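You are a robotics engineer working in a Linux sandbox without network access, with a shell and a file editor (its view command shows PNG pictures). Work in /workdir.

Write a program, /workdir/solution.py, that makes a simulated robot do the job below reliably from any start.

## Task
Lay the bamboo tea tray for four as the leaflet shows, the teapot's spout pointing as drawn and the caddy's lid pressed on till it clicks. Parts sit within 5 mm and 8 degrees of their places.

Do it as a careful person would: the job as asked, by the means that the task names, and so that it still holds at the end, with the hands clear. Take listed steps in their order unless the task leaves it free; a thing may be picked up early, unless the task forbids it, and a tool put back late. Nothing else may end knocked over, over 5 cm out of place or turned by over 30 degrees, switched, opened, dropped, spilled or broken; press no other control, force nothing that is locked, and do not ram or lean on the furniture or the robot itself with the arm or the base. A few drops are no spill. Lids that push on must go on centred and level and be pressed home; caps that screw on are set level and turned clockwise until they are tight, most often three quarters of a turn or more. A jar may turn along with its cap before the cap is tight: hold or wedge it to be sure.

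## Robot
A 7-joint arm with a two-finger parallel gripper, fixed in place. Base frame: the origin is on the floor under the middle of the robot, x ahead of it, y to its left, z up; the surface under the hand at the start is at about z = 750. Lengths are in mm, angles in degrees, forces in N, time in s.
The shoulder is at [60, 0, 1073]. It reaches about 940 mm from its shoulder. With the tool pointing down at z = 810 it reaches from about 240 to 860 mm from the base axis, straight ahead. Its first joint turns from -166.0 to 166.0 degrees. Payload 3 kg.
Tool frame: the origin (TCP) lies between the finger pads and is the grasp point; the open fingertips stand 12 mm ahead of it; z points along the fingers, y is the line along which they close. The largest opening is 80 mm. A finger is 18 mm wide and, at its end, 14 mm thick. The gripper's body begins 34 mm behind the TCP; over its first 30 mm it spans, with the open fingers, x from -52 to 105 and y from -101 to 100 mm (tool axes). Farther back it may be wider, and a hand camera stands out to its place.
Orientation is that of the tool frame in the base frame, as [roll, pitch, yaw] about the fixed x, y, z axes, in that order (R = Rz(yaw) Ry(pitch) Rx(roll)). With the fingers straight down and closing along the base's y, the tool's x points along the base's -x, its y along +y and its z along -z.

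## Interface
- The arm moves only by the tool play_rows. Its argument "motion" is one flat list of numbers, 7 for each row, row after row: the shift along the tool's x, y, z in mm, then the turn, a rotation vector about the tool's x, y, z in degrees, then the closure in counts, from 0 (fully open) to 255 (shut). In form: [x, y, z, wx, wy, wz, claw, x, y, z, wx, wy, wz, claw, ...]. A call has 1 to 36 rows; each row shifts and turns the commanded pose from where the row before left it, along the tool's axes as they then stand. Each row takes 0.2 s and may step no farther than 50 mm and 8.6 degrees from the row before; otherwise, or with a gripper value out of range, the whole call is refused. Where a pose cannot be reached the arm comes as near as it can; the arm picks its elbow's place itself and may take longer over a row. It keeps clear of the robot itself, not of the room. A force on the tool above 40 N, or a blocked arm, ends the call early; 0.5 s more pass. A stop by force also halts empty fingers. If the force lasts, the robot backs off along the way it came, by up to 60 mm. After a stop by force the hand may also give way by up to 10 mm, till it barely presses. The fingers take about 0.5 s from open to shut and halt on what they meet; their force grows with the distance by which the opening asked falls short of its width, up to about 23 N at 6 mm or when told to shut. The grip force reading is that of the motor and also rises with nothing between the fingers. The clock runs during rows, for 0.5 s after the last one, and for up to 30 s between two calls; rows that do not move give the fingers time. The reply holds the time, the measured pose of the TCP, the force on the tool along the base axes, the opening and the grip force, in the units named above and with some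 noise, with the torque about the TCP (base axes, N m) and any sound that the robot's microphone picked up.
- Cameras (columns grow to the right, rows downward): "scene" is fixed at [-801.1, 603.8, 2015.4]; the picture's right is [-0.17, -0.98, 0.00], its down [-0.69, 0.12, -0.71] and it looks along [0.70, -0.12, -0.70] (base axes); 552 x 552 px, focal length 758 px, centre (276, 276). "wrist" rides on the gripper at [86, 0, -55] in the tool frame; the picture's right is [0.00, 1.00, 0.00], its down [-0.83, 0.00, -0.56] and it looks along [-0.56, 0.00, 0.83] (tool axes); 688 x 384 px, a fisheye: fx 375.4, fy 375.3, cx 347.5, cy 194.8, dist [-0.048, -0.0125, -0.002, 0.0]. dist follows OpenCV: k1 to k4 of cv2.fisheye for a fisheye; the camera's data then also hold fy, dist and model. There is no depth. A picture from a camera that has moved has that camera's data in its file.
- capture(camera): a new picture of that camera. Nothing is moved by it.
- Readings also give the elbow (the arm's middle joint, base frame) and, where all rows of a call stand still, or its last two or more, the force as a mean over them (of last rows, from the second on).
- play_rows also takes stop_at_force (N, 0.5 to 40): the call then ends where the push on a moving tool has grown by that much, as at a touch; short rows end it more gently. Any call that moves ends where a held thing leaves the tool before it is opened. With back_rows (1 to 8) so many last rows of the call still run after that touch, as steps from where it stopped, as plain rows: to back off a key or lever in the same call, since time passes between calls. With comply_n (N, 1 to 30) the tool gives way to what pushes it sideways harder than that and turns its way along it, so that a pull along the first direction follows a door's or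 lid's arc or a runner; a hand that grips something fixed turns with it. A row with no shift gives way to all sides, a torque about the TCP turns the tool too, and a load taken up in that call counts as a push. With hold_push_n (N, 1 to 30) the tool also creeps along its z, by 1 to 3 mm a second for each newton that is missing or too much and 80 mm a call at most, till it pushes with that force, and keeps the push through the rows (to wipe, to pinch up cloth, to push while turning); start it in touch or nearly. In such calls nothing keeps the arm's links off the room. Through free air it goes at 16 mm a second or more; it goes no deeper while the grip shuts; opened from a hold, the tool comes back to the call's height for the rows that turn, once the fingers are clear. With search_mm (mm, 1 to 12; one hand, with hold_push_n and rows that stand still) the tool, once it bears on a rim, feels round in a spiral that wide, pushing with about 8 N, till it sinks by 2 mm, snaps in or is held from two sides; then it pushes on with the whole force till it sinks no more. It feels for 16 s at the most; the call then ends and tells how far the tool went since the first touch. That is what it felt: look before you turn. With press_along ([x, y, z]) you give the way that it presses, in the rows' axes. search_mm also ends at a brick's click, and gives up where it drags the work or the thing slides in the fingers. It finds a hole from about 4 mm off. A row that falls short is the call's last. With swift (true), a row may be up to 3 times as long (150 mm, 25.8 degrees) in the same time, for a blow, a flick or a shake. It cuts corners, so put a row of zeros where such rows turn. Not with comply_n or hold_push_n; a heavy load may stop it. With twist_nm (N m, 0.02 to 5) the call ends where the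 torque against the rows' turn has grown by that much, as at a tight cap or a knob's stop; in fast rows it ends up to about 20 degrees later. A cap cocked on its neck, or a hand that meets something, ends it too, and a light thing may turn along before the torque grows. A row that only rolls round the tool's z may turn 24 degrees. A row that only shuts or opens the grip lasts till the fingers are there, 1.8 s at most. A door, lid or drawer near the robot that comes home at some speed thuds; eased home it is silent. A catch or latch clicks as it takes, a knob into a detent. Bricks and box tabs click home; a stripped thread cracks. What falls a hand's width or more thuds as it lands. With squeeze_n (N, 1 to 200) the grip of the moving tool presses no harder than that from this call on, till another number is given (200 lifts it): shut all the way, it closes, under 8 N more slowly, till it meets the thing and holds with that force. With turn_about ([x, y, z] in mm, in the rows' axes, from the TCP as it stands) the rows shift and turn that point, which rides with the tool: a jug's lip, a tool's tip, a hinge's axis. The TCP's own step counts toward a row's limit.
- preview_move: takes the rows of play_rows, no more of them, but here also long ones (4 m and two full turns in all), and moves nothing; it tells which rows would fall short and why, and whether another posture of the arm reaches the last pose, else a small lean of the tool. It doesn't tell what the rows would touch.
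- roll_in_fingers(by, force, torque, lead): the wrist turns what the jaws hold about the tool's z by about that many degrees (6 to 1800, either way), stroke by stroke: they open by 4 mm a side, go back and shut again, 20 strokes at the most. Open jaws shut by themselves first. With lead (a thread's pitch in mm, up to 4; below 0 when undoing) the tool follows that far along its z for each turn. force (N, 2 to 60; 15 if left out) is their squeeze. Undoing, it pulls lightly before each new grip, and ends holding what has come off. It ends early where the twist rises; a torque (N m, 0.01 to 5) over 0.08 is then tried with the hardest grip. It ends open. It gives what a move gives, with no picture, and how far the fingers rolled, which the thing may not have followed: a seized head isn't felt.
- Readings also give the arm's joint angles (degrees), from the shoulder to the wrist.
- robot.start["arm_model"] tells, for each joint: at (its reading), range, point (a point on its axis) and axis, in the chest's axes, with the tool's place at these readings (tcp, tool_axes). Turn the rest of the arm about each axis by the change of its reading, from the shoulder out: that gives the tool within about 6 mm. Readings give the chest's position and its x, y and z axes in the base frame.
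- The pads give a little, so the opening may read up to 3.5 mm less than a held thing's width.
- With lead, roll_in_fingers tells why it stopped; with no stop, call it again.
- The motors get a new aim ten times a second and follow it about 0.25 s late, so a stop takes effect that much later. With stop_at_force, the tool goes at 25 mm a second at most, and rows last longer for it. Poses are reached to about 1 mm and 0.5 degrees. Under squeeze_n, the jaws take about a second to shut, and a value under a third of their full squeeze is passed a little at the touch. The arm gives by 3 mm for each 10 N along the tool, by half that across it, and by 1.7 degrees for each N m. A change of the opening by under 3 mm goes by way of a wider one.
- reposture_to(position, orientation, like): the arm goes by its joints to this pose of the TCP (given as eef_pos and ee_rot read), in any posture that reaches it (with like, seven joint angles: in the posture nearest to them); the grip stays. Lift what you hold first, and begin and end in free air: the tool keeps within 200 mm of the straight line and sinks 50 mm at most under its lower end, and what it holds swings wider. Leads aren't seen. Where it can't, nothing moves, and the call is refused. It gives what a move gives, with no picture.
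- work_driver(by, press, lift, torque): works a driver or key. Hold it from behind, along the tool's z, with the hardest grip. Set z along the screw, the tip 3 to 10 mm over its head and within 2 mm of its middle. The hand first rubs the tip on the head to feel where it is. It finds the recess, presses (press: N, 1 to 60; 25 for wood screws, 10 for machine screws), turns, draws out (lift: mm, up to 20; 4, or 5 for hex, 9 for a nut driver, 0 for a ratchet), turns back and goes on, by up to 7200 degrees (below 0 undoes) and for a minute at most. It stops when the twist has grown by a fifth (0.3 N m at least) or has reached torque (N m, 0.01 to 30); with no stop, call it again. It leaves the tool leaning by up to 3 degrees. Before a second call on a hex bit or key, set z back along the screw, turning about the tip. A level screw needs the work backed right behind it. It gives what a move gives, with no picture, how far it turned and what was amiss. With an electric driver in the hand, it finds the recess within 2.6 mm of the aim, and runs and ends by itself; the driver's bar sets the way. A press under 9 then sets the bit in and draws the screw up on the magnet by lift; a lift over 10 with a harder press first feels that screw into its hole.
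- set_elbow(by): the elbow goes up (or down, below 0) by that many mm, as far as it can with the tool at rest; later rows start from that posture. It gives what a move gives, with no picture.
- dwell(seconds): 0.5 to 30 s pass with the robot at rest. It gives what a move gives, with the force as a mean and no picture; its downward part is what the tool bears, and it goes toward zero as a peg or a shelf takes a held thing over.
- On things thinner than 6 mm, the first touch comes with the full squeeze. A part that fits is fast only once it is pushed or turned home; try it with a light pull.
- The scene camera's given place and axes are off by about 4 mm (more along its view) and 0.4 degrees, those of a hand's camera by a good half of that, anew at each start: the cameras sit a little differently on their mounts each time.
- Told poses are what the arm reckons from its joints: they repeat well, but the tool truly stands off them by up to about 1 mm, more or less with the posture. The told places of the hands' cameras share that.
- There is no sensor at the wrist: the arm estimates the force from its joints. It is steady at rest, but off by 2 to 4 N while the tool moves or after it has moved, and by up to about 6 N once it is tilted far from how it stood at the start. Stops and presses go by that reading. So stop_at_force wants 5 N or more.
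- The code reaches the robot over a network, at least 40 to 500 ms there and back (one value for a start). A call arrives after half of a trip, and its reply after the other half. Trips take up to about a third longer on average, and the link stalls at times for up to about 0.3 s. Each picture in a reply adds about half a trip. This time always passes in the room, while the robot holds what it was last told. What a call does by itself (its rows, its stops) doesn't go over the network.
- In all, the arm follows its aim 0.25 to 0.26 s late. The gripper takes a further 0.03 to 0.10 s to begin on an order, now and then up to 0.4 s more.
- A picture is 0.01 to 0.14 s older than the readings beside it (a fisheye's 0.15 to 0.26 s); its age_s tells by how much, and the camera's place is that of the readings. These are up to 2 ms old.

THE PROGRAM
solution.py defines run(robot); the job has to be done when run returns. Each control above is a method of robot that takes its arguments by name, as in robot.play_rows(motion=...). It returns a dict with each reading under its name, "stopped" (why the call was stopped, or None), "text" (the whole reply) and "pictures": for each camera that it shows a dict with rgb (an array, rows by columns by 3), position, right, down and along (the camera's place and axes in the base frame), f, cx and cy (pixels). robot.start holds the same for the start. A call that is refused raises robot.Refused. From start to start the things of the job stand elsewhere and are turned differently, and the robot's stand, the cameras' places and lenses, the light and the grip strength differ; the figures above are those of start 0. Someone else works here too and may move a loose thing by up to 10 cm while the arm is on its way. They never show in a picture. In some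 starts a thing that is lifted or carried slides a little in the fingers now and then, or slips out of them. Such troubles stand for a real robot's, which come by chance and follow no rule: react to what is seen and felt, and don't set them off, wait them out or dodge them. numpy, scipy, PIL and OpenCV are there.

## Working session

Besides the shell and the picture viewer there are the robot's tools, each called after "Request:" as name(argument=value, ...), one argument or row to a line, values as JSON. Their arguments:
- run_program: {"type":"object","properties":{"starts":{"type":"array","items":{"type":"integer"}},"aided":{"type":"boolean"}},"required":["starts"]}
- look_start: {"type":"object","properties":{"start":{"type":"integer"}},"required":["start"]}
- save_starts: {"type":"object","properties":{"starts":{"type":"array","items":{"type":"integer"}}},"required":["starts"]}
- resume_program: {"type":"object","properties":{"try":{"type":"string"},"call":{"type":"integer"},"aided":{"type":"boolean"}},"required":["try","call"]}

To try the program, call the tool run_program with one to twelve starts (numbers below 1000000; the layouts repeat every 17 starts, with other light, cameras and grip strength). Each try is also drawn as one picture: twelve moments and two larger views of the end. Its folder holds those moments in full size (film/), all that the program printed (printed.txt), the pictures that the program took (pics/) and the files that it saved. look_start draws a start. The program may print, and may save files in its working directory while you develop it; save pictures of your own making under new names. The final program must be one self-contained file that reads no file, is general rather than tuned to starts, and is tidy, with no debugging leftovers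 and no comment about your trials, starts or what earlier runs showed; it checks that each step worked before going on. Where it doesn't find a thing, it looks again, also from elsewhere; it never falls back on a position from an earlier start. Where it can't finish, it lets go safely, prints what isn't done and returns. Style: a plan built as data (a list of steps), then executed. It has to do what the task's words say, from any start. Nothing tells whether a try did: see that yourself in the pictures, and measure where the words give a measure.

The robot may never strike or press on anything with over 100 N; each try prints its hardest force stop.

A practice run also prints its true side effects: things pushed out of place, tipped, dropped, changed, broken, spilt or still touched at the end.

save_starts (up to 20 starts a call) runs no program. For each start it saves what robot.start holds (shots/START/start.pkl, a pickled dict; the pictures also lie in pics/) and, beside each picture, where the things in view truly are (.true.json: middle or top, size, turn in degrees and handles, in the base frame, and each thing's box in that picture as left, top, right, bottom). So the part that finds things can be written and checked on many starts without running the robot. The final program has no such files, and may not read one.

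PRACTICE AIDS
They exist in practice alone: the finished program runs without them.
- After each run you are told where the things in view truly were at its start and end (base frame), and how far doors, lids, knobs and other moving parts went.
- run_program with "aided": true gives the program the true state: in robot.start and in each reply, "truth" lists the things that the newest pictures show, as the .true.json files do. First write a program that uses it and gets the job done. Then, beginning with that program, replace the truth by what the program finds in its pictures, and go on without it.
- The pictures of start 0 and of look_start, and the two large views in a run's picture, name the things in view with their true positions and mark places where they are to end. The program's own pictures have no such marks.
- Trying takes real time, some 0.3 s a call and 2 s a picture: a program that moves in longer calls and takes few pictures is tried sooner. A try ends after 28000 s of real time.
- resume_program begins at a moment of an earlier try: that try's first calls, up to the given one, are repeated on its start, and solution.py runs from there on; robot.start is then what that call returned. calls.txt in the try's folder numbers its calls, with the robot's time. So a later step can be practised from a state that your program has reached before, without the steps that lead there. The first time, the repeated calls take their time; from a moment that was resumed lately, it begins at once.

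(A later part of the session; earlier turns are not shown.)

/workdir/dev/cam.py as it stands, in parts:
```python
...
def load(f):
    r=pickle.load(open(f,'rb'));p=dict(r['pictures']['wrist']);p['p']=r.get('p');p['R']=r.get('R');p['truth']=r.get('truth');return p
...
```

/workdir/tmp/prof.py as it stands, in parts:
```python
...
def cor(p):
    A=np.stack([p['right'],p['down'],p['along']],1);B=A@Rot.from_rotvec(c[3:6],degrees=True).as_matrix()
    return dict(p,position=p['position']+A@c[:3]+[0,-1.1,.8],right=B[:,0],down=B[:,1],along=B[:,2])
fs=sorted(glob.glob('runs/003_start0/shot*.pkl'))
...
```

View /workdir/tmp/a.png

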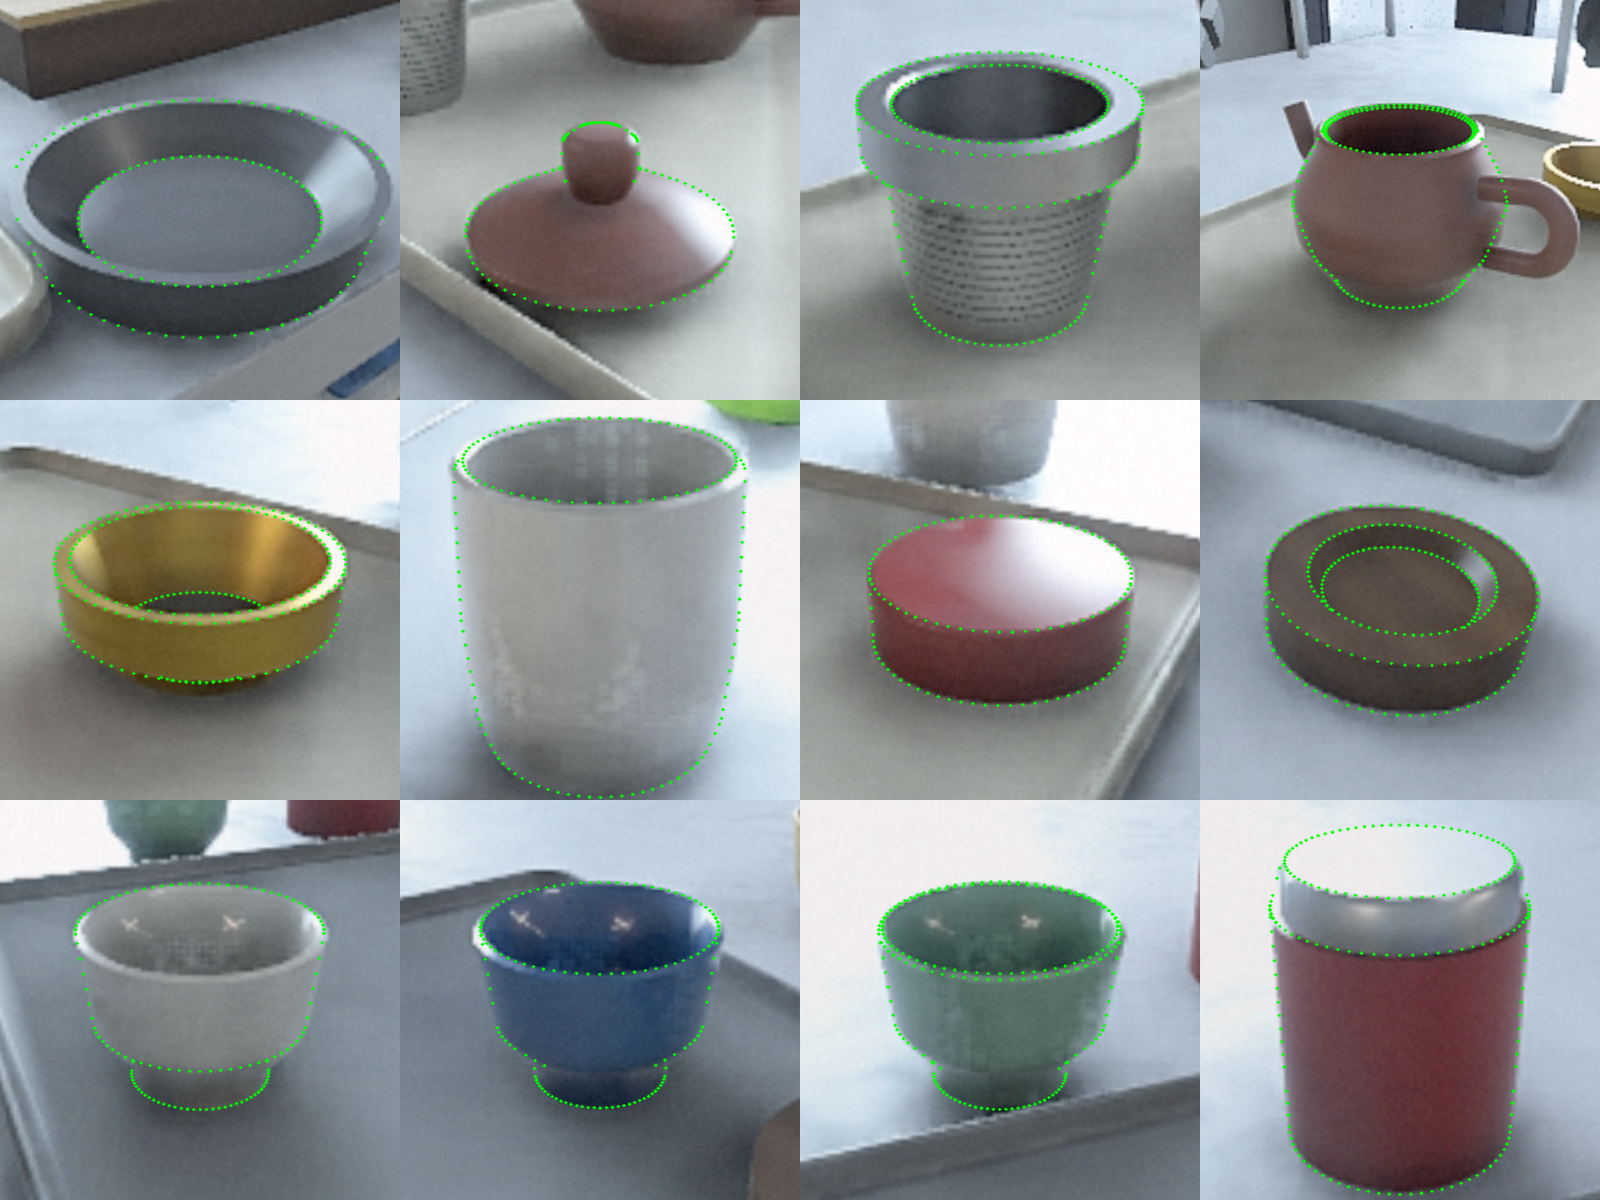

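View /workdir/tmp/b.png

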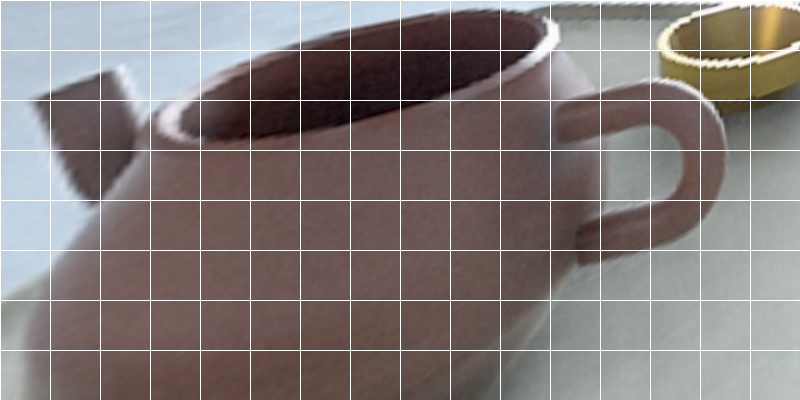

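```bash
cd /workdir; mkdir -p src; df -h . | tail -1; cat > src/a_data.py <<'E'
"""Lay the bamboo tea tray for four guests, as its leaflet shows.

Every part is a turned shape whose outline is fitted to the hand camera's pictures; the tray's own pattern
calibrates that camera. PLAN lists the leaflet's steps. Each is looked at before, during and after the move.
Lengths are in mm and angles in degrees; a pose is a 4 x 4 matrix.
"""
from dataclasses import dataclass, field, replace
from functools import cached_property
from itertools import product

import cv2
import numpy as np
from scipy.ndimage import gaussian_filter1d, maximum_filter
from scipy.spatial.transform import Rotation

# ---------------------------------------------------------------- the tea set

TABLE_Z = 750.0
MAT_HEIGHT = 4.0

# Tray frame: origin in the middle of its top, x to the right and y to the back as the leaflet draws it.
TRAY_HALF = (170.0, 110.0)
TRAY_HEIGHT = 32.0
RECESS_DEPTH = 3.0
RECESSES = {  # x, y, radius
    'pot recess': (-98.0, 43.0, 43.2),
    'pitcher recess': (30.0, 48.0, 27.3),
    'caddy recess': (120.0, 48.0, 26.8),
    'recess 1': (-123.0, -64.0, 29.0),
    'recess 2': (-41.0, -64.0, 29.0),
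    'recess 3': (41.0, -64.0, 29.0),
    'recess 4': (123.0, -64.0, 29.0),
}


@dataclass(eq=False)
class Kind:
    """A sort of part. Its frame lies in the middle of its foot, z up."""
    name: str
    profile: tuple  # (radius, height, shows as a crease), from the foot up the outside and down the inside
    rim: tuple  # (radius, height) of the circle that shows best from above
    swatch: tuple  # (radius, height) of rings that have the part's colour
    colour: tuple  # brightness, red over green and green over blue, as logarithms against the table
    width: float  # between the fingers
    grip_z: float  # of the TCP over the foot
    grip_r: float = 0.0  # of the TCP from the axis, for a part that is taken by its wall
    tubes: tuple = ()  # (radius, centre line in the x-z plane) of spout and handle

    @cached_property
    def shape(self):
        return np.array(self.profile, float)

    @cached_property
    def radius(self):
        return self.shape[:, 0].max()

    @cached_property
    def height(self):
        return self.shape[:, 1].max()

    @cached_property
    def section(self):
        """The solid's half section, at four cells a millimetre."""
        cells = np.zeros((300, 220), np.uint8)
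        cv2.fillPoly(cells, [np.round(self.shape[:, :2] * 4 + (0, 4)).astype(np.int32)], 1)
        return cv2.erode(cells, np.ones((3, 3))) > 0


DISH = Kind('pot dish', ((0, 0, 0), (41.5, 0, 0), (45.3, 17, 1), (42.3, 17, 1), (30.5, 5, 1), (0, 5, 0)),
            rim=(45, 17), swatch=((10, 5), (22, 5)), colour=(-0.7, 0.0, 0.0), width=10, grip_z=19, grip_r=39)
TEAPOT = Kind('teapot', ((0, 0, 0), (27, 0, 0), (28, 3.5, 0), (35, 13, 0), (38.8, 28, 0), (36.3, 40, 0),
                         (28, 54, 0), (27.5, 57, 1), (25.3, 57, 1), (25, 4, 0), (0, 4, 0)),
              rim=(25.5, 57), swatch=((35, 43), (32, 48)), colour=(-0.6, 0.5, 0.2), width=77, grip_z=30,
              tubes=((5.0, ((-40, 27), (-47, 33), (-54, 43), (-60, 54))),
                     (4.2, ((36, 47), (44, 48), (52, 48), (60, 44), (64.5, 36), (61, 27), (53, 23)))))
INFUSER = Kind('infuser', ((0, 0, 0), (19.4, 0, 0), (24.2, 36.5, 0), (28, 36.5, 0), (28, 46, 1), (21.5, 46, 1),
                           (17.6, 3, 0), (0, 3, 0)),
               rim=(21.5, 46), swatch=((25, 46), (20, 30)), colour=(-0.4, 0.0, 0.0), width=56, grip_z=48)
POT_LID = Kind('teapot lid', ((0, 0, 0), (16, 0, 0), (19, 7.5, 0), (28.3, 7.5, 0), (28.4, 9.4, 0), (18.4, 15.2, 0),
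                              (6.4, 18, 1), (8, 23.5, 0), (7.6, 29, 0), (5, 31, 0), (0, 31, 0)),
               rim=(28.4, 8.5), swatch=((23, 12.6), (15, 16)), colour=(-0.5, 0.5, 0.2), width=16, grip_z=31)
PITCHER = Kind('pitcher', ((0, 0, 0), (25.2, 0, 0), (27.2, 6.3, 0), (28.5, 30, 0), (28.2, 61, 0), (27.4, 62, 0),
                           (26, 62, 1), (24, 4, 0), (0, 4, 0)),
               rim=(27, 62), swatch=((27, 62), (25.7, 54), (28.4, 45)), colour=(-0.1, 0.05, 0.1), width=57, grip_z=44)
STRAINER = Kind('strainer', ((0, 0, 0), (19, 0, 0), (25, 9.5, 0), (29.2, 9.5, 0), (29.5, 21, 1), (26.5, 21, 1),
                             (17.3, 3, 1), (0, 3, 0)),
                rim=(29.3, 21), swatch=((28, 21), (23, 14.2)), colour=(-0.7, 0.3, 1.0), width=59, grip_z=22)
CADDY = Kind('caddy', ((0, 0, 0), (25.2, 0, 0), (25.5, 52, 1), (23.8, 52, 1), (23.5, 60, 0), (22, 62, 0),
                       (0, 62, 0)),
             rim=(24.5, 54), swatch=((25.5, 44), (25.4, 28)), colour=(-0.7, 1.0, 0.1), width=51, grip_z=42)
CADDY_LID = Kind('caddy lid', ((0, 0, 0), (27.2, 0, 0), (27.2, 15.3, 1), (0, 15.3, 0)),
                 rim=(27.2, 15), swatch=((10, 15.3), (21, 15.3)), colour=(-0.5, 0.9, 0.1), width=55, grip_z=15)
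COASTER = Kind('coaster', ((0, 0, 0), (27.7, 0, 0), (28, 13, 1), (19.5, 13, 1), (16.5, 9, 1), (0, 9, 0)),
               rim=(28, 13), swatch=((24, 13), (9, 9)), colour=(-0.8, 0.3, 0.3), width=56, grip_z=16.5)
CUP = Kind('cup', ((0, 0, 0), (14.6, 0, 0), (14.5, 7, 0), (22.2, 14.3, 0), (24.6, 33, 0), (24, 34.2, 0),
                   (22.6, 34, 1), (20, 15, 0), (0, 8, 0)),
           rim=(24, 34), swatch=((22, 29), (23.5, 34.2), (24, 27)), colour=(0, 0, 0), width=48, grip_z=30)
GREEN_CUP = replace(CUP, name='green cup', colour=(-0.4, -0.2, 0.25))
WHITE_CUP = replace(CUP, name='white cup', colour=(0.0, 0.05, 0.1))
BLUE_CUP = replace(CUP, name='blue cup', colour=(-0.6, -0.4, -0.35))
YELLOW_CUP = replace(CUP, name='yellow cup', colour=(-0.5, 0.25, 0.9))

# ---------------------------------------------------------------- the plan


@dataclass(frozen=True)
class Step:
    panel: int  # of the leaflet
    part: str
    kind: Kind
    onto: str  # a recess of the tray, or the part of an earlier step
    rise: float = 0.0  # of the part's foot over the foot of what it stands on
    press: bool = False


PLAN = [
    Step(2, 'pot dish', DISH, 'pot recess'),
    Step(3, 'teapot', TEAPOT, 'pot dish', 5.0),
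    Step(4, 'infuser', INFUSER, 'teapot', 20.5),
    Step(5, 'teapot lid', POT_LID, 'infuser', 38.5),
    Step(6, 'caddy', CADDY, 'caddy recess'),
    Step(6, 'pitcher', PITCHER, 'pitcher recess'),
    Step(7, 'caddy lid', CADDY_LID, 'caddy', 50.0, press=True),
    Step(7, 'strainer', STRAINER, 'pitcher', 52.5),
    Step(8, 'coaster 1', COASTER, 'recess 1'),
    Step(8, 'coaster 2', COASTER, 'recess 2'),
    Step(8, 'coaster 3', COASTER, 'recess 3'),
    Step(8, 'coaster 4', COASTER, 'recess 4'),
    Step(9, 'green cup', GREEN_CUP, 'coaster 1', 9.0),
    Step(9, 'white cup', WHITE_CUP, 'coaster 2', 9.0),
    Step(9, 'blue cup', BLUE_CUP, 'coaster 3', 9.0),
    Step(9, 'yellow cup', YELLOW_CUP, 'coaster 4', 9.0),
]
KINDS = list(dict.fromkeys(step.kind for step in PLAN))

# ---------------------------------------------------------------- geometry

UP = np.array([0.0, 0.0, 1.0])


def pose(position=(0, 0, 0), turn=(0, 0, 0)):
    """The pose with this position and this rotation vector."""
    result = np.eye(4)
    result[:3, :3] = Rotation.from_rotvec(turn, degrees=True).as_matrix()
    result[:3, 3] = position
    return result


def apply(frame, points):
    return np.asarray(points, float) @ frame[:3, :3].T + frame[:3, 3]


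def inverse(frame):
    return np.linalg.inv(frame)


def raised(frame, height):
    return pose((0, 0, height)) @ frame


def turn_of(frame):
    return Rotation.from_matrix(frame[:3, :3]).as_rotvec(degrees=True)


def bearing(vector):
    return float(np.degrees(np.arctan2(vector[1], vector[0])))


def lean_of(frame):
    return float(np.degrees(np.arccos(np.clip(frame[2, 2], -1, 1))))


def wrap(angle, lowest=-180.0):
    return (angle - lowest) % 360 + lowest


def unit(vectors):
    return vectors / (np.linalg.norm(vectors, axis=-1, keepdims=True) + 1e-12)


def apart(a, b):
    """Level distance between two points."""
    return float(np.hypot(a[0] - b[0], a[1] - b[1]))


def spokes(count):
    angles = np.arange(count) * 2 * np.pi / count
    return np.stack([np.cos(angles), np.sin(angles), np.zeros(count)], 1)


def ground_grid(centre, half, cell):
    """Points of a level square round the centre; rows run along y, columns along x."""
    steps = np.arange(-half, half + cell / 2, cell)
    x, y = np.meshgrid(steps, steps)
    return np.stack([x, y, np.zeros_like(x)], -1) + centre


E
cat > src/b_vision.py <<'E'
# ---------------------------------------------------------------- pictures

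EDGE_STEP = 0.5  # pixels between the samples across an edge
FAINT_EDGE = 0.035  # change of log colour per pixel that counts as half an edge


def hand_boxes(opening):
    """Corner points of the convex pieces of the hand that its camera sees, in the tool frame."""
    gap = opening / 2
    pieces = [list(product((-20, 20), (y, y + 34), (-34, -50))) for y in range(-102, 102, 34)]
    for side in (-1, 1):
        def slab(half, inner, outer, z):
            return list(product((-half, half), (side * (gap + inner), side * (gap + outer)), (z,)))
        pieces.append(slab(10, -1, 15, 13) + slab(10, -1, 16, -8))
        pieces.append(slab(10, 0, 16, -5) + slab(12, 8, 29, -22) + slab(12, 8, 29, -36))
    return pieces


class View:
    """A picture and the pose of its camera (axes: right, down, along)."""

    def __init__(self, picture, tool=None, opening=80.0):
        self.rgb = cv2.GaussianBlur(np.asarray(picture['rgb'], np.float32), (0, 0), 0.8)
        self.focal = np.array([picture['f'], picture.get('fy', picture['f'])])
        self.centre = np.array([picture['cx'], picture['cy']])
        self.fisheye = np.array(picture['dist']) if picture.get('model') == 'fisheye' else None
        axes = np.stack([picture[key] for key in ('right', 'down', 'along')], 1)
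        self.frame = pose(picture['position'], Rotation.from_matrix(axes).as_rotvec(degrees=True))
        self.tool = tool
        self.free = np.zeros(self.rgb.shape[:2], np.uint8)
        self.free[3:-3, 3:-3] = 1
        if tool is not None:
            rows, columns = np.indices(self.free.shape)
            self.free[np.hypot(columns - self.centre[0], rows - self.centre[1]) > 0.95 * self.focal[0]] = 0
            for corners in hand_boxes(opening):
                hull = cv2.convexHull(self.project(apply(tool, corners)).astype(np.int32))
                cv2.fillConvexPoly(self.free, hull, 0)

    @property
    def eye(self):
        return self.frame[:3, 3]

    def project(self, points):
        local = (points - self.eye) @ self.frame[:3, :3]
        if self.fisheye is None:
            scale = 1 / np.maximum(local[..., 2], 1e-3)
        else:
            off_axis = np.hypot(local[..., 0], local[..., 1]) + 1e-9
            angle = np.minimum(np.arctan2(off_axis, local[..., 2]), 1.5)
            scale = angle * np.polyval([*self.fisheye[::-1], 1], angle * angle) / off_axis
        return local[..., :2] * scale[..., None] * self.focal + self.centre

    @staticmethod
    def sample(image, pixels, how=cv2.INTER_LINEAR):
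        if pixels.ndim == 2:
            return View.sample(image, pixels[:, None], how)[:, 0]
        if pixels.size == 0:
            return np.zeros(pixels.shape[:2] + image.shape[2:], image.dtype)
        return cv2.remap(image, np.clip(pixels, -9, 9999).astype(np.float32), None, how)

    def shows(self, pixels):
        return self.sample(self.free, pixels, cv2.INTER_NEAREST) > 0

    @cached_property
    def tone(self):
        return np.log(self.rgb + 16)

    @cached_property
    def slopes(self):
        """Per pixel, summed over the colours: the gradient's xx, xy and yy products."""
        dx = cv2.Scharr(self.tone, -1, 1, 0) / 32
        dy = cv2.Scharr(self.tone, -1, 0, 1) / 32
        return np.stack([(dx * dx).sum(2), (dx * dy).sum(2), (dy * dy).sum(2)], -1)

    def edges(self, points, tangents, reach):
        """Look for edges up to `reach` pixels to either side of the outline points that the picture shows.

        Gives those points, their pixels of travel across the edge per millimetre of shift, and for each a row of
        edge strengths (0 to 1) with the offsets at which they lie.
        """
        pixels = self.project(points)
        seen = self.shows(pixels)
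        points, tangents, pixels = points[seen], tangents[seen], pixels[seen]
        along = unit(self.project(points + 0.1 * tangents) - pixels)
        across = np.stack([along[:, 1], -along[:, 0]], 1)
        gain = np.stack([((self.project(points + 0.1 * axis) - pixels) * across).sum(1) * 10 for axis in np.eye(3)], 1)
        offsets = np.arange(-round(reach / EDGE_STEP), round(reach / EDGE_STEP) + 1) * EDGE_STEP
        line = pixels[:, None] + offsets[:, None] * across[:, None]
        xx, xy, yy = np.moveaxis(self.sample(self.slopes, line, cv2.INTER_CUBIC), -1, 0)
        nx, ny = across[:, :1], across[:, 1:]
        power = np.maximum(xx * nx * nx + 2 * xy * nx * ny + yy * ny * ny, 0)
        askew = np.maximum(xx + yy - power, 0)
        size = np.sqrt(power)
        before, after = np.roll(size, 1, 1), np.roll(size, -1, 1)
        peak = (size > before) & (size >= after) & self.shows(line)
        peak[:, [0, -1]] = False
        strength = peak * power / (power + 8 * askew + FAINT_EDGE ** 2)
        between = 0.5 * (after - before) / np.maximum(2 * size - before - after, 1e-9)
        return points, gain, strength, offsets + EDGE_STEP * np.clip(between, -0.5, 0.5)


# ---------------------------------------------------------------- outlines


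def hidden(kind, points, eye, start=1.0, length=90.0, pace=0.75):
    """Which points the part's own solid hides from the eye; all in the part's frame."""
    rays = points[:, None] + unit(eye - points)[:, None] * np.arange(start, length, pace)[:, None]
    rows = np.clip(rays[..., 2] * 4 + 4.5, 0, kind.section.shape[0] - 1).astype(int)
    columns = np.minimum(np.hypot(rays[..., 0], rays[..., 1]) * 4 + 0.5, kind.section.shape[1] - 1).astype(int)
    return kind.section[rows, columns].any(1)


def tube_lines(kind, pace=2.0):
    """Points along the middle of the spout and the handle, with their directions and radii."""
    points, directions, radii = [], [], []
    for radius, line in kind.tubes:
        corners = np.insert(np.array(line, float), 1, 0, axis=1)
        for a, b in zip(corners, corners[1:]):
            for share in np.arange(0, 1, pace / np.linalg.norm(b - a)):
                points.append(a + share * (b - a))
                directions.append(unit(b - a))
                radii.append(radius)
    return np.reshape(points, (-1, 3)), np.reshape(directions, (-1, 3)), np.array(radii)


def part_outline(kind, eye, tubes=True):
    """Points and tangents of the silhouette and creases that show from the eye, in the part's frame."""
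    r, z, crease = kind.shape.T
    dr, dz = np.diff(r), np.diff(z)
    out = spokes(60)
    facing = dz[:, None] * (out @ eye - r[:-1, None]) - (dr * (eye[2] - z[:-1]))[:, None] > 0
    points, tangents = [], []
    for k in range(1, len(r) - 1):
        convex = dr[k - 1] * dz[k] > dz[k - 1] * dr[k]
        edge = (convex & (facing[k - 1] != facing[k])) | (facing[k - 1] & facing[k] & (crease[k] > 0))
        points.append(out[edge] * r[k] + UP * z[k])
        tangents.append(out[edge][:, [1, 0, 2]] * (-1, 1, 0))
    for k in np.flatnonzero(dz > 3):
        cosine = (r[k] + dr[k] * (eye[2] - z[k]) / dz[k]) / (np.hypot(*eye[:2]) + 1e-6)
        if abs(cosine) < 1:
            shares = np.arange(1.5, dz[k], 3)[:, None] / dz[k]
            for angle in np.arctan2(eye[1], eye[0]) + np.arccos(cosine) * np.array([-1, 1]):
                side = np.array([np.cos(angle), np.sin(angle), 0])
                points.append(side * (r[k] + shares * dr[k]) + UP * (z[k] + shares * dz[k]))
                tangents.append(np.tile(unit(side * dr[k] + UP * dz[k]), (len(shares), 1)))
    if tubes and kind.tubes:
        middle, directions, radii = tube_lines(kind)
        aside = unit(np.cross(directions, eye - middle)) * radii[:, None]
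        points += [middle + aside, middle - aside]
        tangents += [directions, directions]
    points, tangents = np.vstack(points), np.vstack(tangents)
    seen = ~hidden(kind, points, eye)
    return points[seen], tangents[seen]


def tray_outline(eye):
    """Points and tangents of the slots, and of those edges of the tray's top whose wall is out of sight."""
    rims = [(np.array([x, y, 0]) + radius * spokes(40), spokes(40)) for x, y, radius in RECESSES.values()]
    for side, (axis, other) in product((-1, 1), ((0, 1), (1, 0))):
        line = np.zeros((24, 3))
        line[:, axis] = side * TRAY_HALF[axis]
        line[:, other] = np.linspace(-0.95, 0.95, 24) * TRAY_HALF[other]
        rims.append((line, np.tile(-side * np.eye(3)[axis], (24, 1))))
    points, towards_wood = (np.vstack(rows) for rows in zip(*rims))
    clean = ((eye - points) * towards_wood).sum(1) > 0
    slots = np.array([(x + side, y, 0) for x in np.linspace(-150, 150, 25) for side in (-1.5, 1.5) for y in (-21, -13)])
    return (np.vstack([points[clean], slots]),
            np.vstack([np.cross(UP, towards_wood[clean]), np.tile([0.0, 1.0, 0.0], (len(slots), 1))]))


def unobstructed(points, eye, others):
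    """Which points none of the other parts hides from the eye."""
    clear = np.ones(len(points), bool)
    for other in others:
        into = inverse(other.pose)
        local, local_eye = apply(into, points), apply(into, eye)
        rays = unit(local_eye - local)
        to_middle = UP * other.kind.height / 2 - local
        ahead = (to_middle * rays).sum(1)
        bound = np.hypot(other.kind.radius, other.kind.height / 2)
        near = (np.linalg.norm(to_middle - ahead[:, None] * rays, axis=1) < bound) & (ahead > -bound)
        if near.any():
            entry = local[near] + rays[near] * np.maximum(ahead[near] - bound, 0)[:, None]
            clear[near] &= ~hidden(other.kind, entry, local_eye, length=2 * bound, pace=1.0)
    return clear


# ---------------------------------------------------------------- fitting


def twist_gain(points, gain, frame):
    """Pixels of edge travel per millimetre of shift along, and per degree of turn about, the frame's axes."""
    turning = np.radians(np.cross(points - frame[:3, 3], gain))
    return np.hstack([gain @ frame[:3, :3], turning @ frame[:3, :3]])


def nearest_edges(strength, offsets, travel, width):
    pull = strength * np.exp(-0.5 * ((offsets - travel[:, None]) / width) ** 2)
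    best = (np.arange(len(pull)), pull.argmax(1))
    return pull[best], offsets[best]


def settle(gain, strength, offsets, change, expected, spread, widths):
    """The change of parameters that draws an outline onto its nearest edges, and each point's support then."""
    stiffness = np.diag(1 / np.square(spread))
    for width in widths:
        weight, target = nearest_edges(strength, offsets, gain @ change, width)
        weighted = gain.T * weight / 2
        change = np.linalg.solve(weighted @ gain + stiffness, weighted @ target + stiffness @ expected)
    return change, nearest_edges(strength, offsets, gain @ change, widths[-1])[0]


def best_trial(gain, strength, trials, width):
    """Of the trial changes, the one that lays the outline on most edges."""
    response = np.minimum(gaussian_filter1d(strength, width / EDGE_STEP, axis=1) * width / EDGE_STEP * 2.5, 1)
    response[:, [0, -1]] = 0
    columns = np.rint(trials @ gain.T / EDGE_STEP).astype(int) + response.shape[1] // 2
    return trials[response[np.arange(len(gain)), np.clip(columns, 0, response.shape[1] - 1)].sum(1).argmax()]


def outline_edges(view, outline, frame, reach, others=()):
    points, tangents = outline(apply(inverse(frame), view.eye))
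    points, tangents = apply(frame, points), tangents @ frame[:3, :3].T
    clear = unobstructed(points, view.eye, others)
    return view.edges(points[clear], tangents[clear], reach)


def trial_grid(*spans):
    """All combinations of six (half range, step) spans; None holds a parameter still."""
    axes = [[0.0] if span is None else np.arange(-span[0], span[0] + 1e-6, span[1]) for span in spans]
    return np.array(list(product(*axes, *[[0.0]] * (6 - len(spans)))))


def fit_pose(views, outline, guess, spread, trials=None, others=(), pivot=None):
    """Fit an outline to the views. Gives its pose and the share of it that lies on edges.

    The pose shifts along and turns about the axes of the pivot (by default its own), each by about its spread.
    """
    frame = guess if pivot is None else pivot
    offset = inverse(frame) @ guess
    total, support = np.zeros(6), 0.0
    scale = max(view.focal[0] / np.linalg.norm(view.eye - guess[:3, 3]) for view in views)
    for coarse in [True] * (trials is not None) + [False, False]:
        reach = 4 + (1.6 * scale * np.abs(trials).max() if coarse else 0)
        found = [outline_edges(view, outline, frame @ offset, reach, others) for view in views]
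        points, gain, strength, offsets = (np.concatenate(rows) for rows in zip(*found))
        if len(points) < 25:
            return guess, 0.0
        gain = twist_gain(points, gain, frame)
        width = max(1.0, 0.4 * scale)
        change = best_trial(gain, strength, trials, width) if coarse else np.zeros(6)
        change, support = settle(gain, strength, offsets, change, -total, spread, width * np.array([1.5, 1.2, 1, 1]))
        total += change
        frame = frame @ pose(change[:3], change[3:])
    return frame @ offset, float(support.mean())


# ---------------------------------------------------------------- finding the tray

LYING_FLAT = (20, 20, 1.5, 0.01, 0.01, 10)


def spot_tray(views, centre, half):
    """The rough pose of the tray, from the pattern of its yellow wood, and how well that pattern matches."""
    cell = 5.0
    grid = ground_grid(np.array([centre[0], centre[1], TABLE_Z + TRAY_HEIGHT]), half, cell)
    votes, count = np.zeros(grid.shape[:2], np.float32), np.zeros(grid.shape[:2], np.float32)
    for view in views:
        pixels = view.project(grid)
        red, green, blue = np.moveaxis(view.sample(view.tone, pixels) - np.median(view.tone, (0, 1)), -1, 0)
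        wood = (green - blue > 0.2) & (red - green > 0.03) & (red - green < green - blue)
        weight = view.shows(pixels) * (1.0 if view.tool is None else 2.0)
        votes += weight * np.where(wood, 1, -1)
        count += weight
    votes /= np.maximum(count, 1)
    patch = ground_grid(np.zeros(3), 225, cell)
    best = (-1.0, None)
    for yaw in range(0, 360, 3):
        x, y, _ = np.moveaxis(apply(pose(turn=(0, 0, -yaw)), patch), -1, 0)
        outside = np.maximum(abs(x) - TRAY_HALF[0], abs(y) - TRAY_HALF[1])
        pattern = np.select([outside < 0, outside < 15], [1.0, -1.0]).astype(np.float32)
        for cx, cy, radius in RECESSES.values():
            pattern[np.hypot(x - cx, y - cy) < radius] = -1.5
        match = cv2.filter2D(votes, -1, pattern / np.abs(pattern).sum(), borderType=cv2.BORDER_CONSTANT)
        if match.max() > best[0]:
            best = (float(match.max()), pose(grid[np.unravel_index(match.argmax(), match.shape)], (0, 0, yaw)))
    return best[1], best[0]


def fit_tray(views, guess, others=()):
    trials = trial_grid((9, 1), (9, 1), None, None, None, (3, 0.5))
    return fit_pose(views, tray_outline, guess, LYING_FLAT, trials, others)


def calibrate(views, tray, mount):
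    """Fit the tray's pose and the camera's pose on the hand together, from views all round the tray."""
    spread = np.array([20, 20, 1.0, 0.1, 0.1, 10, 3, 3, 3, 0.4, 0.4, 0.4])
    total = np.zeros(12)
    for width in (4.0, 2.0, 1.2, 1.0):
        found = []
        for view in views:
            view.frame = view.tool @ mount
            points, gain, strength, offsets = outline_edges(view, tray_outline, tray, 3 * width)
            gain = np.hstack([twist_gain(points, gain, tray), -twist_gain(points, gain, view.frame)])
            found.append((gain, strength, offsets))
        gain, strength, offsets = (np.concatenate(rows) for rows in zip(*found))
        change, support = settle(gain, strength, offsets, np.zeros(12), -total, spread / 3, [width] * 5)
        total += change
        tray, mount = tray @ pose(change[:3], change[3:6]), mount @ pose(change[6:9], change[9:])
    for view in views:
        view.frame = view.tool @ mount
    return tray, mount, float(support.mean())


E
cat > tmp/t1.py <<'E'
exec(open('src/a_data.py').read()+open('src/b_vision.py').read())
import pickle,json,time
for i in range(17):
    s=pickle.load(open(f'shots/{i}/start.pkl','rb'));tr=json.load(open(f'shots/{i}/pics/000_scene.true.json'))['things'][0]
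    tool=pose(s['eef_pos'],Rotation.from_euler('xyz',s['ee_rot'],degrees=True).as_rotvec(degrees=True))
    t=time.time();V=[View(s['pictures']['scene']),View(s['pictures']['wrist'],tool)]
    T,m=spot_tray(V,(300,0),800);F,sup=fit_tray(V[1:],T)
    print(i,(T[:3,3]-tr['centre']).round(),round(bearing(T[:3,0])-tr['yaw']),round(m,2),(F[:3,3]-tr['centre']).round(1),round(bearing(F[:3,0])-tr['yaw'],1),round(sup,2),round(time.time()-t,1))
im=V[1].rgb.copy();im[V[1].free==0,0]=255;cv2.imwrite('tmp/a.png',im[...,::-1])
E
python3 tmp/t1.py
```

```text
/dev/vda        252G  1.5G   80G   2% /
0 [-11.   1.  16.] 0 0.59 [ 1.1  2.7 15.3] 0.1 0.89 0.6
1 [-7.  7. 16.] 0 0.38 [-2.1 -5.  12. ] 0.4 0.83 0.6
2 [-6.  1. 16.] 1 0.41 [-3.2 -1.6 16.2] 0.5 0.81 0.6
3 [-6.  6. 16.] -1 0.43 [-0.2 -1.5 12.7] -0.2 0.83 0.6
4 [-3. -4. 16.] 0 0.67 [-0.6 -2.2 16.7] -0.2 0.8 0.6
5 [ 4. -4. 16.] 0 0.4 [ 1.7 -2.1 19.2] -0.2 0.83 0.6
6 [-6. -4. 16.] 0 0.54 [-1.5 -0.1 14.2] -0.2 0.87 0.6
7 [-10.   6.  16.] 0 0.27 [ 0.5  0.4 13. ] 0.1 0.54 0.6
8 [-7.  6. 16.] 0 0.58 [-1.7  3.6 15. ] -0.2 0.83 0.6
9 [ 2.  6. 16.] 0 0.28 [-1.5 -0.2 11.8] 0.2 0.84 0.6
10 [ 0.  1. 16.] 0 0.36 [ 2.   1.7 14. ] 0.0 0.86 0.6
11 [-3.  6. 16.] 0 0.19 [-2.2 -1.8 12.4] -0.1 0.85 0.6
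12 [282. 149.  16.] -121 0.2 [285.2 154.1  16. ] -120.3 0.13 0.6
13 [-3.  1. 16.] 0 0.42 [-5.6 -1.  19.4] -0.1 0.83 0.7
14 [-7. -4. 16.] 0 0.77 [-4.  -1.4 15.3] -0.2 0.82 0.6
15 [-2.  2. 16.] 0 0.42 [-2.9  1.2 15.9] 0.1 0.9 0.6
16 [-1.  1. 16.] 0 0.49 [-0.7 -2.3 13. ] -0.1 0.82 0.6[ WARN:0@10.826] global loadsave.cpp:1063 imwrite_ Unsupported depth image for selected encoder is fallbacked to CV_8U.
```

View /workdir/tmp/a.png

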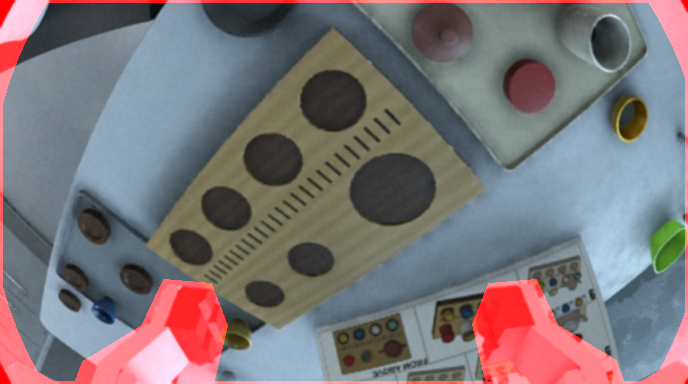

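```bash
cd /workdir; python3 - <<'E'
s=open('src/b_vision.py').read()
a=s.index("        red, green, blue = np.moveaxis(view.sample(view.tone, pixels)");b=s.index("        count += weight")
s=s[:a]+"""        yellow = view.tone @ np.float32([0.4, 0.6, -1])
        wood = np.clip((view.sample(yellow, pixels) - np.percentile(yellow, 20) - 0.36) / 0.1, -1, 1)
        weight = view.shows(pixels) * (1.0 if view.tool is None else 2.0)
        votes += weight * wood
"""+s[b:]
open('src/b_vision.py','w').write(s)
E
python3 tmp/t1.py 2>/dev/null
cat > src/d_arm.py <<'E'
# ---------------------------------------------------------------- the arm

FULL_OPENING = 80.0
CAMERA_PLACE = np.array([85.6, 0.0, -53.6])
CAMERA_SLANT = 34.2
FINGERS_DOWN = pose(turn=(0, 180, 0))
MAX_ROWS = 36


def hand_pose(position, heading, tilt=0.0):
    """Fingers down, the camera looking towards the heading; tilt leans the fingers that way too."""
    return pose(position, (0, 0, heading)) @ pose(turn=(0, -tilt, 0)) @ FINGERS_DOWN


def heading_of(tool):
    return bearing(tool[:3, 1]) - 90


def look_pose(target, heading, tilt, distance, over=0.0):
    """The hand pose that shows the target `over` degrees above the middle of the picture."""
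    tool = hand_pose((0, 0, 0), heading, tilt)
    slant = np.radians(CAMERA_SLANT - over)
    tool[:3, 3] = target - apply(tool, CAMERA_PLACE + distance * np.array([-np.sin(slant), 0, np.cos(slant)]))
    return tool


class Arm:
    """Moves in poses of the base frame, and keeps the latest readings."""

    def __init__(self, robot):
        self.robot = robot
        self.shoulder = np.add(robot.start['chest position'], robot.start['arm_model']['point'][0])
        self.claw = 0.0
        self.note(robot.start)
        self.aim = self.tool

    def note(self, reply):
        self.reply = reply
        self.tool = pose(reply['eef_pos'], Rotation.from_euler('xyz', reply['ee_rot'], True).as_rotvec(True))
        self.opening = reply['opening']
        return reply

    @property
    def position(self):
        return self.tool[:3, 3]

    def outward(self, point):
        return bearing(point[:2] - self.shoulder[:2])

    def stretch(self, tool):
        """Distance from the shoulder to the wrist at this pose."""
        x, y, z = apply(inverse(tool), self.shoulder)
        return float(np.hypot(z + 207, np.hypot(x, y) - 88))

    def twist(self, tool):
        """How far the last joint turns the hand from looking outward."""
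        return wrap(heading_of(tool) - self.outward(tool[:3, 3]), -135)

    def reaches(self, tool, longest=705):
        return 240 < self.stretch(tool) < longest and -100 < self.twist(tool) < 192

    def path(self, start, goal, pace):
        """Poses, a row apart, that ease along a straight line and turn the hand the way its joint allows."""
        a, b = start[:3, 3], goal[:3, 3]
        swing = self.twist(goal) - self.twist(start) + wrap(self.outward(b) - self.outward(a))
        lean = turn_of(inverse(pose(turn=(0, 0, swing)) @ start) @ goal)
        count = int(np.ceil(max(np.linalg.norm(b - a) / pace, (abs(swing) + np.linalg.norm(lean)) / 8.3, 0.1)))
        speeds = np.convolve(np.ones(count), np.ones(min(count, 3)))
        upright = pose(-a) @ start
        return [pose(a + share * (b - a), (0, 0, share * swing)) @ upright @ pose(turn=share * lean)
                for share in np.cumsum(speeds) / speeds.sum()]

    def play(self, poses, **options):
        """Go through the poses. False if the call was stopped."""
        rows = []
        for goal in poses:
            shift = inverse(self.aim) @ goal
            rows += [*shift[:3, 3], *turn_of(shift), self.claw]
            self.aim = goal
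        reply = self.note(self.robot.play_rows(motion=[float(value) for value in rows], **options))
        if reply['stopped']:
            self.aim = self.tool
        return not reply['stopped']

    def move(self, *goals, pace=45.0, rest=0, **options):
        poses = [self.aim]
        for goal in goals:
            poses += self.path(poses[-1], goal, pace)
        poses = poses[1:] + poses[-1:] * rest
        return all(self.play(poses[k:k + MAX_ROWS], **options) for k in range(0, len(poses), MAX_ROWS))


E
cat > dev/g3.py <<'E'
import pickle
def run(robot):
    arm = Arm(robot); log = []
    np.set_printoptions(precision=1, suppress=True)
    def show(tag):
        print(tag, 'err', arm.position - arm.aim[:3, 3], turn_of(arm.tool @ inverse(arm.aim)), arm.reply['contact_force'], np.round(arm.reply['joint angles']), arm.reply['clock'], arm.reply['stopped'], file=out)
    out = open('log.txt', 'w')
    first = View(robot.start['pictures']['wrist'], arm.tool)
    mount = pose(CAMERA_PLACE, turn_of(inverse(arm.tool) @ first.frame))
    def look(tag):
        pic = robot.capture(camera='wrist')['pictures']['wrist']
        log.append((tag, dict(pic), arm.tool, arm.opening)); show(tag)
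        return View(pic, arm.tool, arm.opening)
    views = [View(robot.start['pictures']['scene']), first]
    tray, _ = spot_tray(views, (300, 0), 800); tray, sup = fit_tray(views[1:], tray)
    if sup < .5:
        arm.move(hand_pose((400, 300, 1080), 40, -10), rest=1); views.append(look('find'))
        tray, _ = spot_tray(views, (300, 0), 800); tray, sup = fit_tray(views[1:], tray)
    back = bearing(tray[:3, 1]); views = []
    for turn, tilt, dist, y in ((0, -15, 340, -40), (-85, 0, 220, -20), (0, 8, 210, -20), (85, 0, 220, -20)):
        arm.move(look_pose(apply(tray, (0, y, 0)), arm.outward(tray[:3, 3]) + turn, tilt, dist, 8), rest=1); views.append(look('cal'))
    tray, mount2, sup = calibrate(views, fit_tray(views[:1], tray)[0], mount)
    print('tray', tray[:3, 3], bearing(tray[:3, 0]), mount2[:3, 3], turn_of(inverse(mount) @ mount2) * 10, sup)
    for x, y in ((-300, 110), (-470, -10), (-290, -130), (0, -170), (290, -110), (470, 0), (310, 140)):
        X = apply(tray, (x, y, -20))
        for tilt in range(-20, 30, 5):
            T = look_pose(X, arm.outward(X), tilt, 330, 6)
            if arm.reaches(T, 670): break
        arm.move(T, rest=1); look('survey')
    pickle.dump(log, open('log.pkl', 'wb'))
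    if TEST:
        arm.move(hand_pose(apply(tray, (0, -60, 100)), back)); show('go')
        for k in range(3): arm.play([arm.aim]); show('still')
        for k in range(6): arm.move(pose((.3, 0, 0)) @ arm.aim); show('.3x')
        for k in range(4): arm.move(pose((-.5, .5, -.5)) @ arm.aim); show('-.5x')
        for by in (-60, 200):
            arm.note(robot.set_elbow(by=by)); show('elbow'); print(arm.reply['text'], file=out)
            arm.play([arm.aim]); show('still')
        arm.claw = 255; arm.move(hand_pose(apply(tray, (0, -60, 30)), back), rest=2); show('low')
        print(arm.position, file=out)
        arm.move(hand_pose(apply(tray, (0, -60, 5)), back), pace=3, stop_at_force=6); show('touch'); print(arm.reply['text'], file=out)
        for k in range(2): arm.play([arm.aim] * 2); show('still')
        for k in range(6): arm.move(raised(arm.aim, -1 if k < 2 else 1), rest=2); show('step'); print(arm.position, file=out)
        arm.move(raised(arm.aim, 60)); show('up')
    out.close()
E
(cat src/a_data.py src/b_vision.py src/d_arm.py dev/g3.py; echo TEST=True) > solution.py
```

```text
0 [-6.  1. 16.] 0 0.44 [ 1.1  2.7 15.3] 0.1 0.88 0.6
1 [-7.  7. 16.] 0 0.28 [-2.1 -5.  12. ] 0.4 0.83 0.5
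2 [-6.  1. 16.] 1 0.41 [-3.2 -1.6 16.2] 0.5 0.81 0.5
3 [-6.  6. 16.] -1 0.4 [-0.2 -1.5 12.7] -0.2 0.83 0.5
4 [-3. -4. 16.] 0 0.47 [-0.6 -2.2 16.7] -0.2 0.8 0.5
5 [ 4. -4. 16.] 0 0.3 [ 1.7 -2.1 19.2] -0.2 0.83 0.5
6 [-6. -4. 16.] 0 0.33 [-1.5 -0.1 14.2] -0.2 0.87 0.5
7 [-5.  1. 16.] 0 0.43 [ 2.1  1.8 10.7] 0.1 0.88 0.5
8 [-7.  6. 16.] 0 0.35 [-1.7  3.6 15. ] -0.2 0.83 0.5
9 [-3.  1. 16.] 0 0.32 [-1.5 -0.2 11.8] 0.2 0.84 0.5
10 [ 0.  1. 16.] 0 0.26 [ 2.   1.7 14. ] 0.0 0.86 0.6
11 [-3.  1. 16.] 0 0.43 [-2.2 -1.8 12.4] -0.1 0.85 0.5
12 [247. 149.  16.] 65 0.25 [242.6 147.9  16. ] 65.8 0.25 0.5
13 [-3.  1. 16.] 0 0.35 [-5.6 -1.  19.4] -0.1 0.83 0.5
14 [-7. -4. 16.] 0 0.59 [-4.  -1.4 15.3] -0.2 0.82 0.6
15 [-2.  2. 16.] -3 0.31 [-2.9  1.2 15.9] 0.1 0.9 0.5
16 [-1.  1. 16.] 0 0.34 [-0.7 -2.3 13. ] -0.1 0.82 0.5
```

Request:
run_program(
  starts=[1],
)

```text
start 1: the program ran to its end; ended at 86 s after 51 calls; force stops 1, the hardest at 40 N; side effects: none; picture: runs/004_start1/film.png
truly, at the start (base frame, mm): bamboo tea tray middle [477.0, 443.0, 766.0], turned -45.0 degrees; pot dish middle [139.0, 525.0, 762.0], turned -52.0 degrees; teapot middle [167.0, 651.0, 782.0], turned -45.0 degrees; infuser middle [83.0, 758.0, 773.0], turned 111.0 degrees; teapot lid middle [232.0, 385.0, 765.0], turned -80.0 degrees; tea pitcher middle [252.0, 706.0, 785.0], turned -173.0 degrees; tea strainer middle [405.0, 752.0, 760.0], turned -54.0 degrees; tea caddy middle [790.0, 346.0, 781.0], turned -87.0 degrees; coaster middle [765.0, 46.0, 756.0], turned -145.0 degrees; tea cup middle [734.0, 255.0, 771.0], turned -132.0 degrees; coaster middle [503.0, 157.0, 760.0], turned 28.0 degrees; tea cup middle [789.0, 212.0, 771.0], turned -39.0 degrees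; coaster middle [369.0, 273.0, 756.0], turned -65.0 degrees; tea cup middle [624.0, 28.0, 771.0], turned -49.0 degrees; coaster middle [616.0, 190.0, 760.0], turned 49.0 degrees; tea cup middle [656.0, 281.0, 771.0], turned -117.0 degrees
truly, at the end (base frame, mm): bamboo tea tray middle [477.0, 443.0, 766.0], turned -45.0 degrees; pot dish middle [139.0, 525.0, 762.0], turned -52.0 degrees; teapot middle [167.0, 651.0, 782.0], turned -45.0 degrees; infuser middle [83.0, 758.0, 773.0], turned 111.0 degrees; teapot lid middle [232.0, 385.0, 765.0], turned -80.0 degrees; tea pitcher middle [252.0, 706.0, 785.0], turned -173.0 degrees; tea strainer middle [405.0, 752.0, 760.0], turned -54.0 degrees; tea caddy middle [790.0, 346.0, 781.0], turned -87.0 degrees; coaster middle [765.0, 46.0, 756.0], turned -145.0 degrees; tea cup middle [734.0, 255.0, 771.0], turned -132.0 degrees; coaster middle [503.0, 157.0, 760.0], turned 28.0 degrees; tea cup middle [789.0, 212.0, 771.0], turned -39.0 degrees; coaster middle [369.0, 273.0, 756.0], turned -65.0 degrees; tea cup middle [624.0, 28.0, 771.0], turned -49.0 degrees; coaster middle [616.0, 190.0, 760.0], turned 49.0 degrees; tea cup middle [656.0, 281.0, 771.0], turned -117.0 degrees
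tray [476.4 442.7 780. ] -44.4285032899577 [ 86.3   2.4 -53.3] [-4.2  3.6  0.7] 0.8273102693989361
```

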